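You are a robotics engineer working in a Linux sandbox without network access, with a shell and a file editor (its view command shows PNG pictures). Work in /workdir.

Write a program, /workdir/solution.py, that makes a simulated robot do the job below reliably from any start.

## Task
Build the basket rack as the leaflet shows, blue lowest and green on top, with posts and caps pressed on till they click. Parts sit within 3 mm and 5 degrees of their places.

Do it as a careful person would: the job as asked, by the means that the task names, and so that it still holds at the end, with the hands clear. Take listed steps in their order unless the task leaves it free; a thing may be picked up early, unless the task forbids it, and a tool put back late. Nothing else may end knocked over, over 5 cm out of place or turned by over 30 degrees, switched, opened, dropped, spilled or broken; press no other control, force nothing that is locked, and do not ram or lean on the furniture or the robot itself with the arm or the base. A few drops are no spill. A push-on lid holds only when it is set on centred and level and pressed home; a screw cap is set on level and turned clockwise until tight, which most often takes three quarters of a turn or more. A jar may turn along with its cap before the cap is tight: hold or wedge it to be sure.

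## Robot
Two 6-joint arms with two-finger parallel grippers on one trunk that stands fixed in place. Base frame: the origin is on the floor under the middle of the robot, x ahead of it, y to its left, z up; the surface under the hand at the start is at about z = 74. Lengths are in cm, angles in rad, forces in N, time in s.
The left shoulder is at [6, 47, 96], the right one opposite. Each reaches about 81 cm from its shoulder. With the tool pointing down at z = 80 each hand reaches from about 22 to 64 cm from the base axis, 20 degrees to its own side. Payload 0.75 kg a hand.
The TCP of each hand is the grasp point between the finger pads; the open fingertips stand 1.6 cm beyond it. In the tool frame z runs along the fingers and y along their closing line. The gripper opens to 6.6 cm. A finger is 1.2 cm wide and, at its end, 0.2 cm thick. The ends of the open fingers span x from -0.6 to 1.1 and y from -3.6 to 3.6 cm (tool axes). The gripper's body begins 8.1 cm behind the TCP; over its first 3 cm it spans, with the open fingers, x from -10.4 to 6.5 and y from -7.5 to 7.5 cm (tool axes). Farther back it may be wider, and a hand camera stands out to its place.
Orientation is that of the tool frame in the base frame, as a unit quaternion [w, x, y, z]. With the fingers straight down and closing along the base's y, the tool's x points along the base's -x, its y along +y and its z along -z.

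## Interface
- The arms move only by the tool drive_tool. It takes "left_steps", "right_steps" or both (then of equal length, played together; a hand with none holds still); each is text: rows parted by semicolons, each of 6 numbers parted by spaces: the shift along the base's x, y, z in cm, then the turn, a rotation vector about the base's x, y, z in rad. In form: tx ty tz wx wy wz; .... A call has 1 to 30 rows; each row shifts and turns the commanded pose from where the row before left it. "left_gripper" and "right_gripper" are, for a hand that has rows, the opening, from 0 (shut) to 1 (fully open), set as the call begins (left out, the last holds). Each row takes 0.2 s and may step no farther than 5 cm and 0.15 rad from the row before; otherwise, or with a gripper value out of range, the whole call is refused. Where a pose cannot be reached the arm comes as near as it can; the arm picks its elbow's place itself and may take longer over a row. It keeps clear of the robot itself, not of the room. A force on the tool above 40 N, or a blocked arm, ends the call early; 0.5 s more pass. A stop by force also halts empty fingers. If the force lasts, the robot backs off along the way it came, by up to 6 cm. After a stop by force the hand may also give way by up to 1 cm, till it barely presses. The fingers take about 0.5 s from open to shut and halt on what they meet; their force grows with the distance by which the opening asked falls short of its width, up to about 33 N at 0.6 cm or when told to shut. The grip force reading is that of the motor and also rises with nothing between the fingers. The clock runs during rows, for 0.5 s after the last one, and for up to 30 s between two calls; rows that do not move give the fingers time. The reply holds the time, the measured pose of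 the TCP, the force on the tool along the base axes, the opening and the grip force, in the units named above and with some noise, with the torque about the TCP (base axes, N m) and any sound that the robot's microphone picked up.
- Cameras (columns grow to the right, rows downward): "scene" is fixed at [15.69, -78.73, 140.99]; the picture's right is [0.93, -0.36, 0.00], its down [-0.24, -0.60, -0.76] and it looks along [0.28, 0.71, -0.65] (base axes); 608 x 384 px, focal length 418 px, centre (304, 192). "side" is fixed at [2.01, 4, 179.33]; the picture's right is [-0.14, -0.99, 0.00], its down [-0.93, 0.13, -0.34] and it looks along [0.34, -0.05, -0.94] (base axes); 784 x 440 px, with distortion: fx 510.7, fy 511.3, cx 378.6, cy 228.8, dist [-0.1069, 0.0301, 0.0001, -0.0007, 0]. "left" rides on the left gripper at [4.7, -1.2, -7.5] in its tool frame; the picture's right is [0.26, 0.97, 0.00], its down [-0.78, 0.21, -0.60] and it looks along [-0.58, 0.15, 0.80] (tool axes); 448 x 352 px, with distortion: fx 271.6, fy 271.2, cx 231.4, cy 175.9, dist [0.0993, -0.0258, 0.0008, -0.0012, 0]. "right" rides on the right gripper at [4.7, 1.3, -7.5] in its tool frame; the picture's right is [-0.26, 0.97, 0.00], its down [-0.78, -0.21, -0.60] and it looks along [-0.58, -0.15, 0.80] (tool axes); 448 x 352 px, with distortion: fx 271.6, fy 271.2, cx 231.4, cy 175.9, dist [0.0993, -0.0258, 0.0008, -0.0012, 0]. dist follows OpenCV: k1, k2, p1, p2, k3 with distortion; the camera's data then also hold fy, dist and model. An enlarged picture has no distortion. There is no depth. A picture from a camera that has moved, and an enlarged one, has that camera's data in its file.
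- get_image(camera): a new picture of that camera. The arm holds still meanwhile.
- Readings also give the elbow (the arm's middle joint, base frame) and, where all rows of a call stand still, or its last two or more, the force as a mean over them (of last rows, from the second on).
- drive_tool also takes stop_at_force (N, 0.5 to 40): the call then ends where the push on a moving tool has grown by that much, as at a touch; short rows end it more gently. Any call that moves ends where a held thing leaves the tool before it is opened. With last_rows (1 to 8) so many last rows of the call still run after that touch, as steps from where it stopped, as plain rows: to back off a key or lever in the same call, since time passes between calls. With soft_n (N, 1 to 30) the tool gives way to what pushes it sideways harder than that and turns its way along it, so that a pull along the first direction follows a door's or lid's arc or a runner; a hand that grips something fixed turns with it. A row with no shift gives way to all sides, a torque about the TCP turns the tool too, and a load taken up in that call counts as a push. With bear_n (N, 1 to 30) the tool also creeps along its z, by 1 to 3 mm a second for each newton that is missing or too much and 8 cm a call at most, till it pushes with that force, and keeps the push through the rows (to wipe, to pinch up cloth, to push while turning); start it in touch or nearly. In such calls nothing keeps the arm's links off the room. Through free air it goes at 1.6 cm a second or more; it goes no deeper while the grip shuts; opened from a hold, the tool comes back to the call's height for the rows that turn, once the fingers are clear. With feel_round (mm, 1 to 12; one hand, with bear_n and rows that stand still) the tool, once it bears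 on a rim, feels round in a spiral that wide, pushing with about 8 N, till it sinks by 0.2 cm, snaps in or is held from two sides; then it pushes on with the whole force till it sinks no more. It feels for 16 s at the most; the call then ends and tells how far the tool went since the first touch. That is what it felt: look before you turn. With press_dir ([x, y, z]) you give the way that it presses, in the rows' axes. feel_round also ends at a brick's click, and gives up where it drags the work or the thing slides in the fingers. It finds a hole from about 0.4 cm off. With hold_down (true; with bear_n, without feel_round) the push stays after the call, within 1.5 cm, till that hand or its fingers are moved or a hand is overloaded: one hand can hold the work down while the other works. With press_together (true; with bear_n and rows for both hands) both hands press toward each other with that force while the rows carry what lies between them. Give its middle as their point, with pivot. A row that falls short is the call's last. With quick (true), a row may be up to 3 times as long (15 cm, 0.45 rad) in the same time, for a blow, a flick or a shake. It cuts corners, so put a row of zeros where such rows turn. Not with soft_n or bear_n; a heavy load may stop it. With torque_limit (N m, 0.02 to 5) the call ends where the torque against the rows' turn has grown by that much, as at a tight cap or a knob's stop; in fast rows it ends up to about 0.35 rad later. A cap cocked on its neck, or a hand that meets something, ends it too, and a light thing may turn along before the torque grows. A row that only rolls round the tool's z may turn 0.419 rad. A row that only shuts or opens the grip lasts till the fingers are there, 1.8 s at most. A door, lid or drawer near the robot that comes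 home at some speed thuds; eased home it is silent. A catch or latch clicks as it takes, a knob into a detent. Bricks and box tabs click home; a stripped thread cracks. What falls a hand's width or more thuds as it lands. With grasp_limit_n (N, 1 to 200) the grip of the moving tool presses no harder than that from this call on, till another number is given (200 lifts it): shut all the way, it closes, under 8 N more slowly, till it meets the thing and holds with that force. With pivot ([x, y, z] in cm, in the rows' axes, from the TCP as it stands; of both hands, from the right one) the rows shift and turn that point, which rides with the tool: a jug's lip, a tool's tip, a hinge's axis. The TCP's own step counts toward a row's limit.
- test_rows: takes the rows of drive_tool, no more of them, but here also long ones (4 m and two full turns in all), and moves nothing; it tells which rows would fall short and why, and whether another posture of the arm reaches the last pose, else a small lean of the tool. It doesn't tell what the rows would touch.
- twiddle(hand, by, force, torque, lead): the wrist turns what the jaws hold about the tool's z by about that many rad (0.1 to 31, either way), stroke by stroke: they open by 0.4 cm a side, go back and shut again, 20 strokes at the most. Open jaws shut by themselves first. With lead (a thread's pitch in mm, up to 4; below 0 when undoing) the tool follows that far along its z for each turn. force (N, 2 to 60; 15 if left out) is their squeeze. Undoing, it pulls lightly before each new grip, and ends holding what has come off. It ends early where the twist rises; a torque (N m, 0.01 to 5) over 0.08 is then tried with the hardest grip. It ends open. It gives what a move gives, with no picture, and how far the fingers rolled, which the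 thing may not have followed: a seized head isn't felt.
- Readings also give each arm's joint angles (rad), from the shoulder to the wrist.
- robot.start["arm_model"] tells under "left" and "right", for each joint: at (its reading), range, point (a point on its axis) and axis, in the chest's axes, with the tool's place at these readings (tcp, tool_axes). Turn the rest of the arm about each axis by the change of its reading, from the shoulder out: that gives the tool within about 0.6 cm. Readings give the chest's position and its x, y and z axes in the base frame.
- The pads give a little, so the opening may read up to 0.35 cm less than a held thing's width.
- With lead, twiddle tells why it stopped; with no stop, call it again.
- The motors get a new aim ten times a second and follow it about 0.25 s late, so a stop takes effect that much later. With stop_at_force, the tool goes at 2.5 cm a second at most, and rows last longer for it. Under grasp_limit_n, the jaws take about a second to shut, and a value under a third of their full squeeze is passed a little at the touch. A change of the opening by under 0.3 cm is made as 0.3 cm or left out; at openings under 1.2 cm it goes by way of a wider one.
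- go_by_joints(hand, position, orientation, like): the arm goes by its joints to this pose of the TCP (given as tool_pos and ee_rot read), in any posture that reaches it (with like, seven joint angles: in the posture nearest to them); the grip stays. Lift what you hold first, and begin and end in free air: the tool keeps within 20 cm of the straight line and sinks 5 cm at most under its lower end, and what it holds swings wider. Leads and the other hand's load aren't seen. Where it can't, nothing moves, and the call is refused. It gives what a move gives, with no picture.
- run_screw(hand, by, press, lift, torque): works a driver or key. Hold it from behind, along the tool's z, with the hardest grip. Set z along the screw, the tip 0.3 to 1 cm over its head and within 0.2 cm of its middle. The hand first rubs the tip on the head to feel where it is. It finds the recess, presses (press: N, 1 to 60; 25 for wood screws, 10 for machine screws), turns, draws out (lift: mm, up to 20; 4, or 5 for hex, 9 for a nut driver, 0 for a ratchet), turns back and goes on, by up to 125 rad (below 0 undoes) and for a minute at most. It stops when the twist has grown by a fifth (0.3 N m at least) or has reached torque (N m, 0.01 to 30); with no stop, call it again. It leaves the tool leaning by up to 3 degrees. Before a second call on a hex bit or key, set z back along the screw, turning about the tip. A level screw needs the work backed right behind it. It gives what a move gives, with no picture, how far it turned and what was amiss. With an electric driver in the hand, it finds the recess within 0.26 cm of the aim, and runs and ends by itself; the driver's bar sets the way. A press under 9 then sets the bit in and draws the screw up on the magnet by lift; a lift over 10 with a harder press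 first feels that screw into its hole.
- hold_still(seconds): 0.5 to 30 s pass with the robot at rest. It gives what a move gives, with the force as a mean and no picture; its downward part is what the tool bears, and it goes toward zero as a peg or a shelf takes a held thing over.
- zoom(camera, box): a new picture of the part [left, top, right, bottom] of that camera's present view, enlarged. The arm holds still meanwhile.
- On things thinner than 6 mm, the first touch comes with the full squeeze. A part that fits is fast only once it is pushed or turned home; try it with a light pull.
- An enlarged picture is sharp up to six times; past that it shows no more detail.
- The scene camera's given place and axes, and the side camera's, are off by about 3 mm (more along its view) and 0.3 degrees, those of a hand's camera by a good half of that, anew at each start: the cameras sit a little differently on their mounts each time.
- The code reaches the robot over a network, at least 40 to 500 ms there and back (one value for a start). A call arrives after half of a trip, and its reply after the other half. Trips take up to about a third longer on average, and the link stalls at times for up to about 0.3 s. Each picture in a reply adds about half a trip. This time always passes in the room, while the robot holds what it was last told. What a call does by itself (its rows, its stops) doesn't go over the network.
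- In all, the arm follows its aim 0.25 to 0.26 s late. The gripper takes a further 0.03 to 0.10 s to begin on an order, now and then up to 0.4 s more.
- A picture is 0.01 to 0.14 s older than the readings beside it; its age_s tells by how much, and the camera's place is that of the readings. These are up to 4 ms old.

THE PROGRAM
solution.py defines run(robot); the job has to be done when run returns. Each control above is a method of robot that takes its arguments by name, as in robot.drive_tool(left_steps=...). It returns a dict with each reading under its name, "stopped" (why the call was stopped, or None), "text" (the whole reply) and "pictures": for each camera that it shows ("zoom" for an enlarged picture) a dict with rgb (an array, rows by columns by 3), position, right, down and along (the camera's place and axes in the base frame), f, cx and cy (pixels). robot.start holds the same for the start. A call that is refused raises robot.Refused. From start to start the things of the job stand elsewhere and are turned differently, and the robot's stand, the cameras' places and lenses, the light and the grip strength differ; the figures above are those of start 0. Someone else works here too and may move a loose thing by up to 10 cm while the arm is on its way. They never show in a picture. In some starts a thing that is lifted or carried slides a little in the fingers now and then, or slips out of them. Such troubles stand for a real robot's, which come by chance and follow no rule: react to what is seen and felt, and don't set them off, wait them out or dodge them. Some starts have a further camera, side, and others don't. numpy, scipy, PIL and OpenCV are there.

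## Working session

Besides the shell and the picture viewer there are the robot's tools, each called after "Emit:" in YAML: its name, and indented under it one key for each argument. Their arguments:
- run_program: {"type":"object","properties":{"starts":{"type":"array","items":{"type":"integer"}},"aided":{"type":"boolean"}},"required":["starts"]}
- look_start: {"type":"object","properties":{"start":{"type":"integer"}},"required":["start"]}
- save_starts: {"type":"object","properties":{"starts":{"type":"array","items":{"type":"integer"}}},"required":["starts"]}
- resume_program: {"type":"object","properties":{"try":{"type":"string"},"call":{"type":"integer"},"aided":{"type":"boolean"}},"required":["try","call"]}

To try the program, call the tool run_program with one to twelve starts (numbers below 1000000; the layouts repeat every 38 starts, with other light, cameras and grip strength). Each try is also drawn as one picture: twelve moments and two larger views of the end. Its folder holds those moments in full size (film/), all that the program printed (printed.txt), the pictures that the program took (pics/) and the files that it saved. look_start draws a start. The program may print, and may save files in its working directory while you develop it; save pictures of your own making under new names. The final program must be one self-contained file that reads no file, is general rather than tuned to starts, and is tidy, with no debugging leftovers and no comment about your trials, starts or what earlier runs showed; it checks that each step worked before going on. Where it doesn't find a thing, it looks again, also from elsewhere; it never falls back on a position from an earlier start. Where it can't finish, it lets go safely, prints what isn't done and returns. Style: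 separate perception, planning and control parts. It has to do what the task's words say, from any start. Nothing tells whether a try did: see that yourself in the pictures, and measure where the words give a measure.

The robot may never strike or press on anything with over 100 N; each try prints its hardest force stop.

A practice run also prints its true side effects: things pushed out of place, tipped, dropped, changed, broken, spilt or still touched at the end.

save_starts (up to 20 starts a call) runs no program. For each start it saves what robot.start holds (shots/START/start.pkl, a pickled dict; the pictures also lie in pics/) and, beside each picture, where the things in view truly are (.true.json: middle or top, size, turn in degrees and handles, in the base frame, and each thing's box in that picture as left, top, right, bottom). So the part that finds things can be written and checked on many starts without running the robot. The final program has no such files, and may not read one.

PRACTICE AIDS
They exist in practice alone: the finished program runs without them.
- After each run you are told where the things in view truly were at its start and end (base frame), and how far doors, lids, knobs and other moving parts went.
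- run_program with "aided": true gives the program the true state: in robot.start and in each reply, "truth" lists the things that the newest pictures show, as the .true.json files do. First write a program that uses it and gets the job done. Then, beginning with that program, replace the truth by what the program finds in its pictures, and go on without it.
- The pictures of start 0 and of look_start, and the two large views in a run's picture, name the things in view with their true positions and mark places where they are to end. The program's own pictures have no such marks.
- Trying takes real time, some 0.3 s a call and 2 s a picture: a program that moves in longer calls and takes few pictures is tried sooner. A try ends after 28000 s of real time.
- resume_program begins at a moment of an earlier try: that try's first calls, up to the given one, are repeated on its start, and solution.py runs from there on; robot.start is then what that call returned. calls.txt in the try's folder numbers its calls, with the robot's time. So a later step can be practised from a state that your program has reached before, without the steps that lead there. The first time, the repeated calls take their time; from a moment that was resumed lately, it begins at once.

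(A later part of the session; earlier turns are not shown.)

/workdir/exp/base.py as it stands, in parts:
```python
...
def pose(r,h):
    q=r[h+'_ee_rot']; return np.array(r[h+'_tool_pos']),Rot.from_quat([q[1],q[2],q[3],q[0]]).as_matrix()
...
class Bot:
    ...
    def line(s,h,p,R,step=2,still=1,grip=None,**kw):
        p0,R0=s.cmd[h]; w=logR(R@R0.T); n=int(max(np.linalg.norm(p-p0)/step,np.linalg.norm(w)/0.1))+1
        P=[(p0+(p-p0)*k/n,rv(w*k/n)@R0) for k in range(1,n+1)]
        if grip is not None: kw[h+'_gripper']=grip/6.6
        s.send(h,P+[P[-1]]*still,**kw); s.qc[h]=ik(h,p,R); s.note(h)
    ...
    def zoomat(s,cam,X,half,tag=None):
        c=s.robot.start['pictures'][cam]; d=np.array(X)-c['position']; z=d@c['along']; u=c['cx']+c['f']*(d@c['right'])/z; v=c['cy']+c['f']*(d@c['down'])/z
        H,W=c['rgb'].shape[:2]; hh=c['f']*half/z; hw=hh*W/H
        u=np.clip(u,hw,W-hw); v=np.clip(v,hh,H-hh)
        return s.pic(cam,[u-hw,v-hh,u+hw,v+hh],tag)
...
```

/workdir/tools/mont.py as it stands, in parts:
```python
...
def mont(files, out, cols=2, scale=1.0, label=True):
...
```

View /workdir/tmp/a.png

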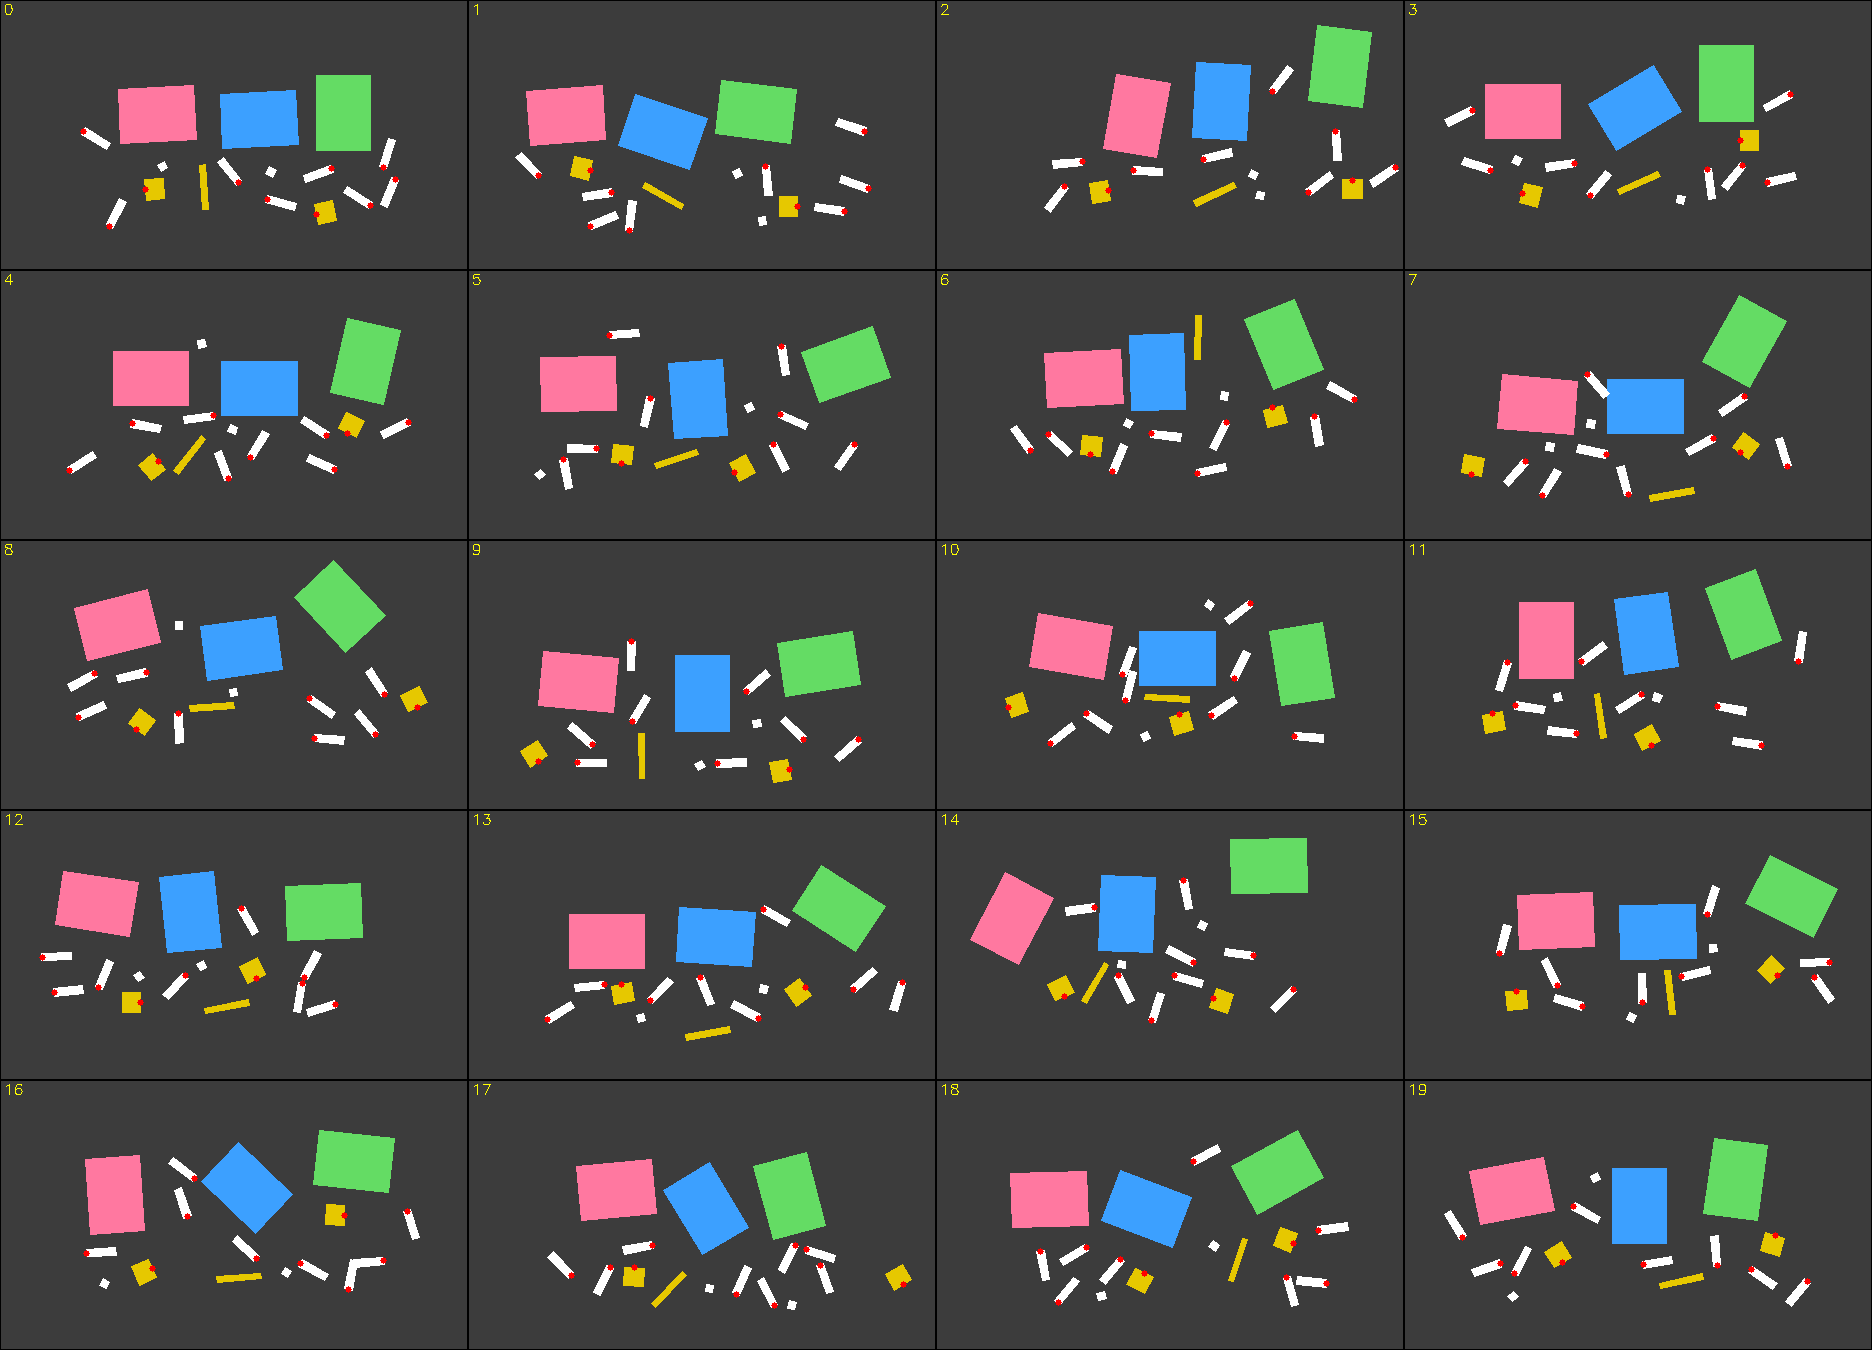

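View /workdir/tmp/b.png

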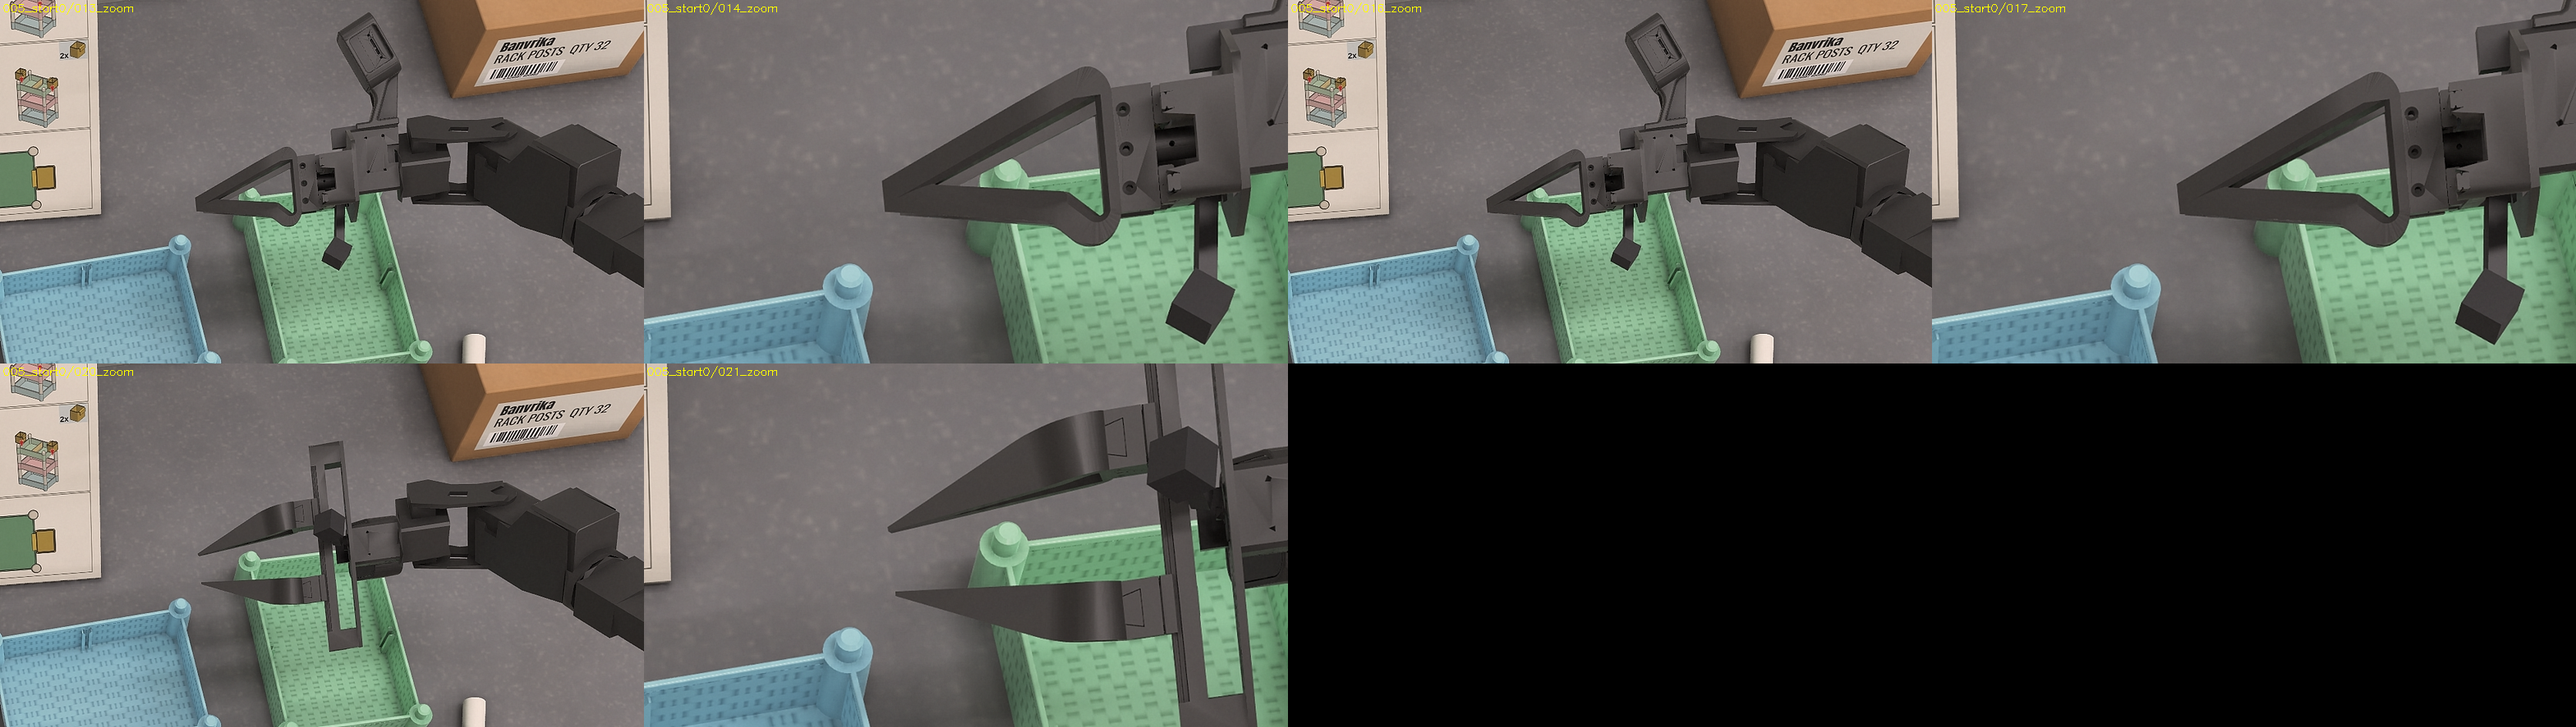

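View /workdir/tmp/c.png

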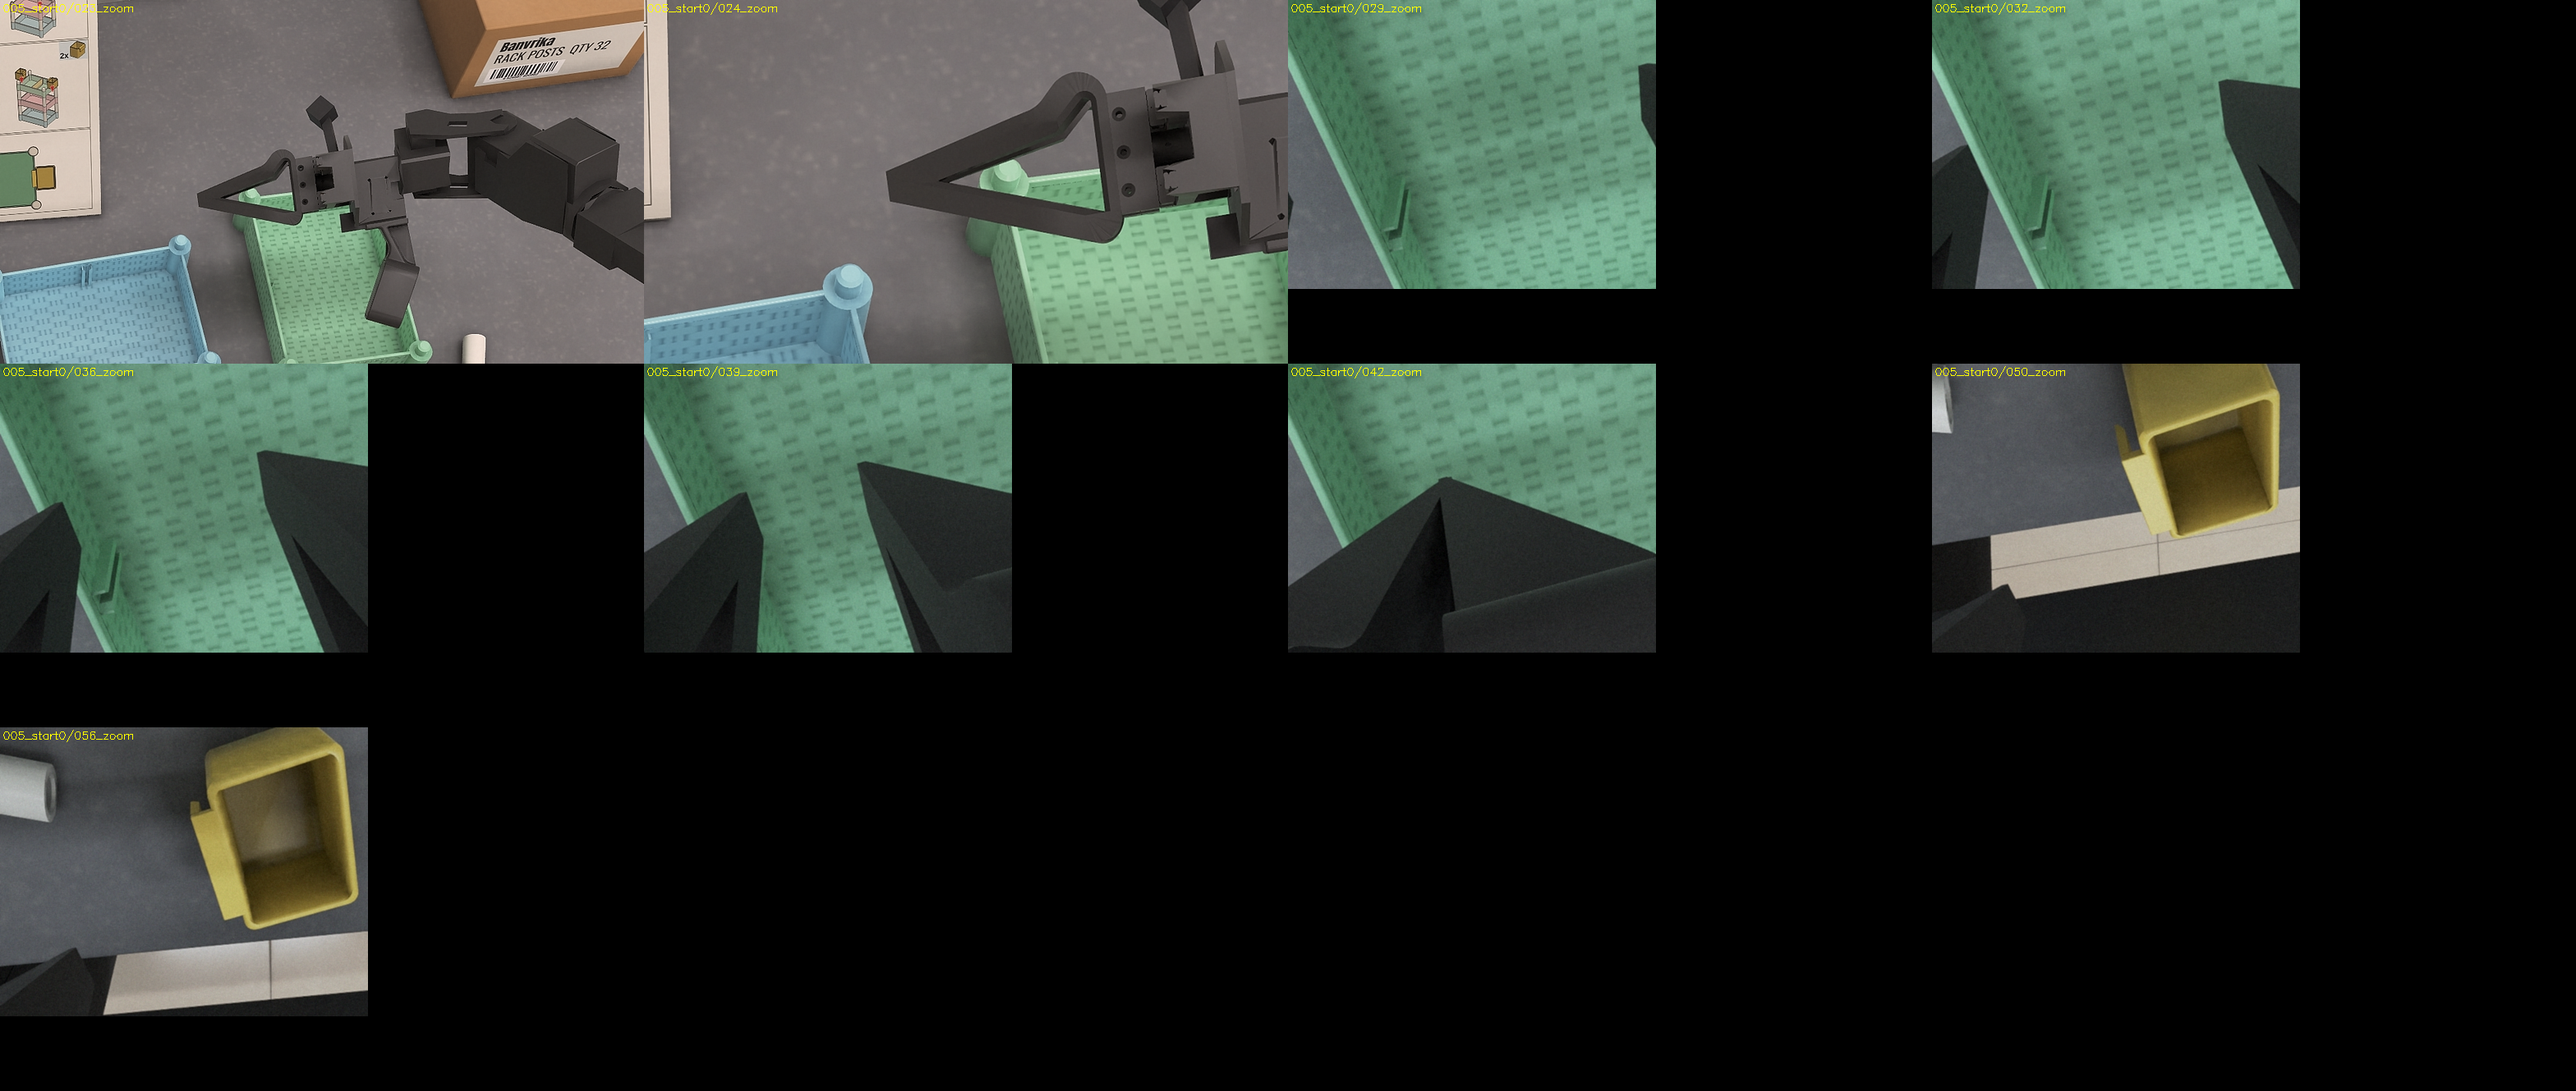

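```bash
cd /workdir && cat > tmp/g.py <<'EOF'
import sys; sys.path[:0]=['exp','tools']
from base import *; from mont import mont; import cv2
L=[e for e in pickle.load(open('runs/005_start0/log.pkl','rb')) if e['kind']=='pic']
ims=[]
for k,ax in ((8,1),(10,0),(2,1),(6,0)):
    e=L[k]; c=e['pic']; p,R=pose(e['r'],'right'); S=24
    zz,xx=np.meshgrid(np.arange(3*S,-31*S,-1)/S,np.arange(-13*S,9*S)/S)
    X=p+zz[...,None]*R[:,2]+xx[...,None]*R[:,ax]-c['position']; z=X@c['along']
    im=cv2.remap(c['rgb'][...,::-1],(c['cx']+c['f']*(X@c['right'])/z).astype('f4'),(c['cy']+c['f']*(X@c['down'])/z).astype('f4'),1)
    im=(255*(im/255.)**0.6).astype(np.uint8); g=im.copy()
    for a in range(2,-31,-2): cv2.line(g,((3-a)*S,0),((3-a)*S,999),(0,0,255)); cv2.putText(im,str(a),((3-a)*S,12),0,0.4,(0,0,0))
    for a in range(-12,9,2): cv2.line(g,(0,(a+13)*S),(999,(a+13)*S),(0,0,255)); cv2.putText(im,str(a),(0,(a+13)*S),0,0.4,(0,0,0))
    ims.append(cv2.addWeighted(im,0.75,g,0.25,0))
mont(ims,'tmp/a.png',2)
mont([e['pic']['rgb'][...,::-1] for e in L[22:] if e['box'] is not None],'tmp/b.png',5,0.85)
EOF
python3 tmp/g.py
```

```text
(no output)
```

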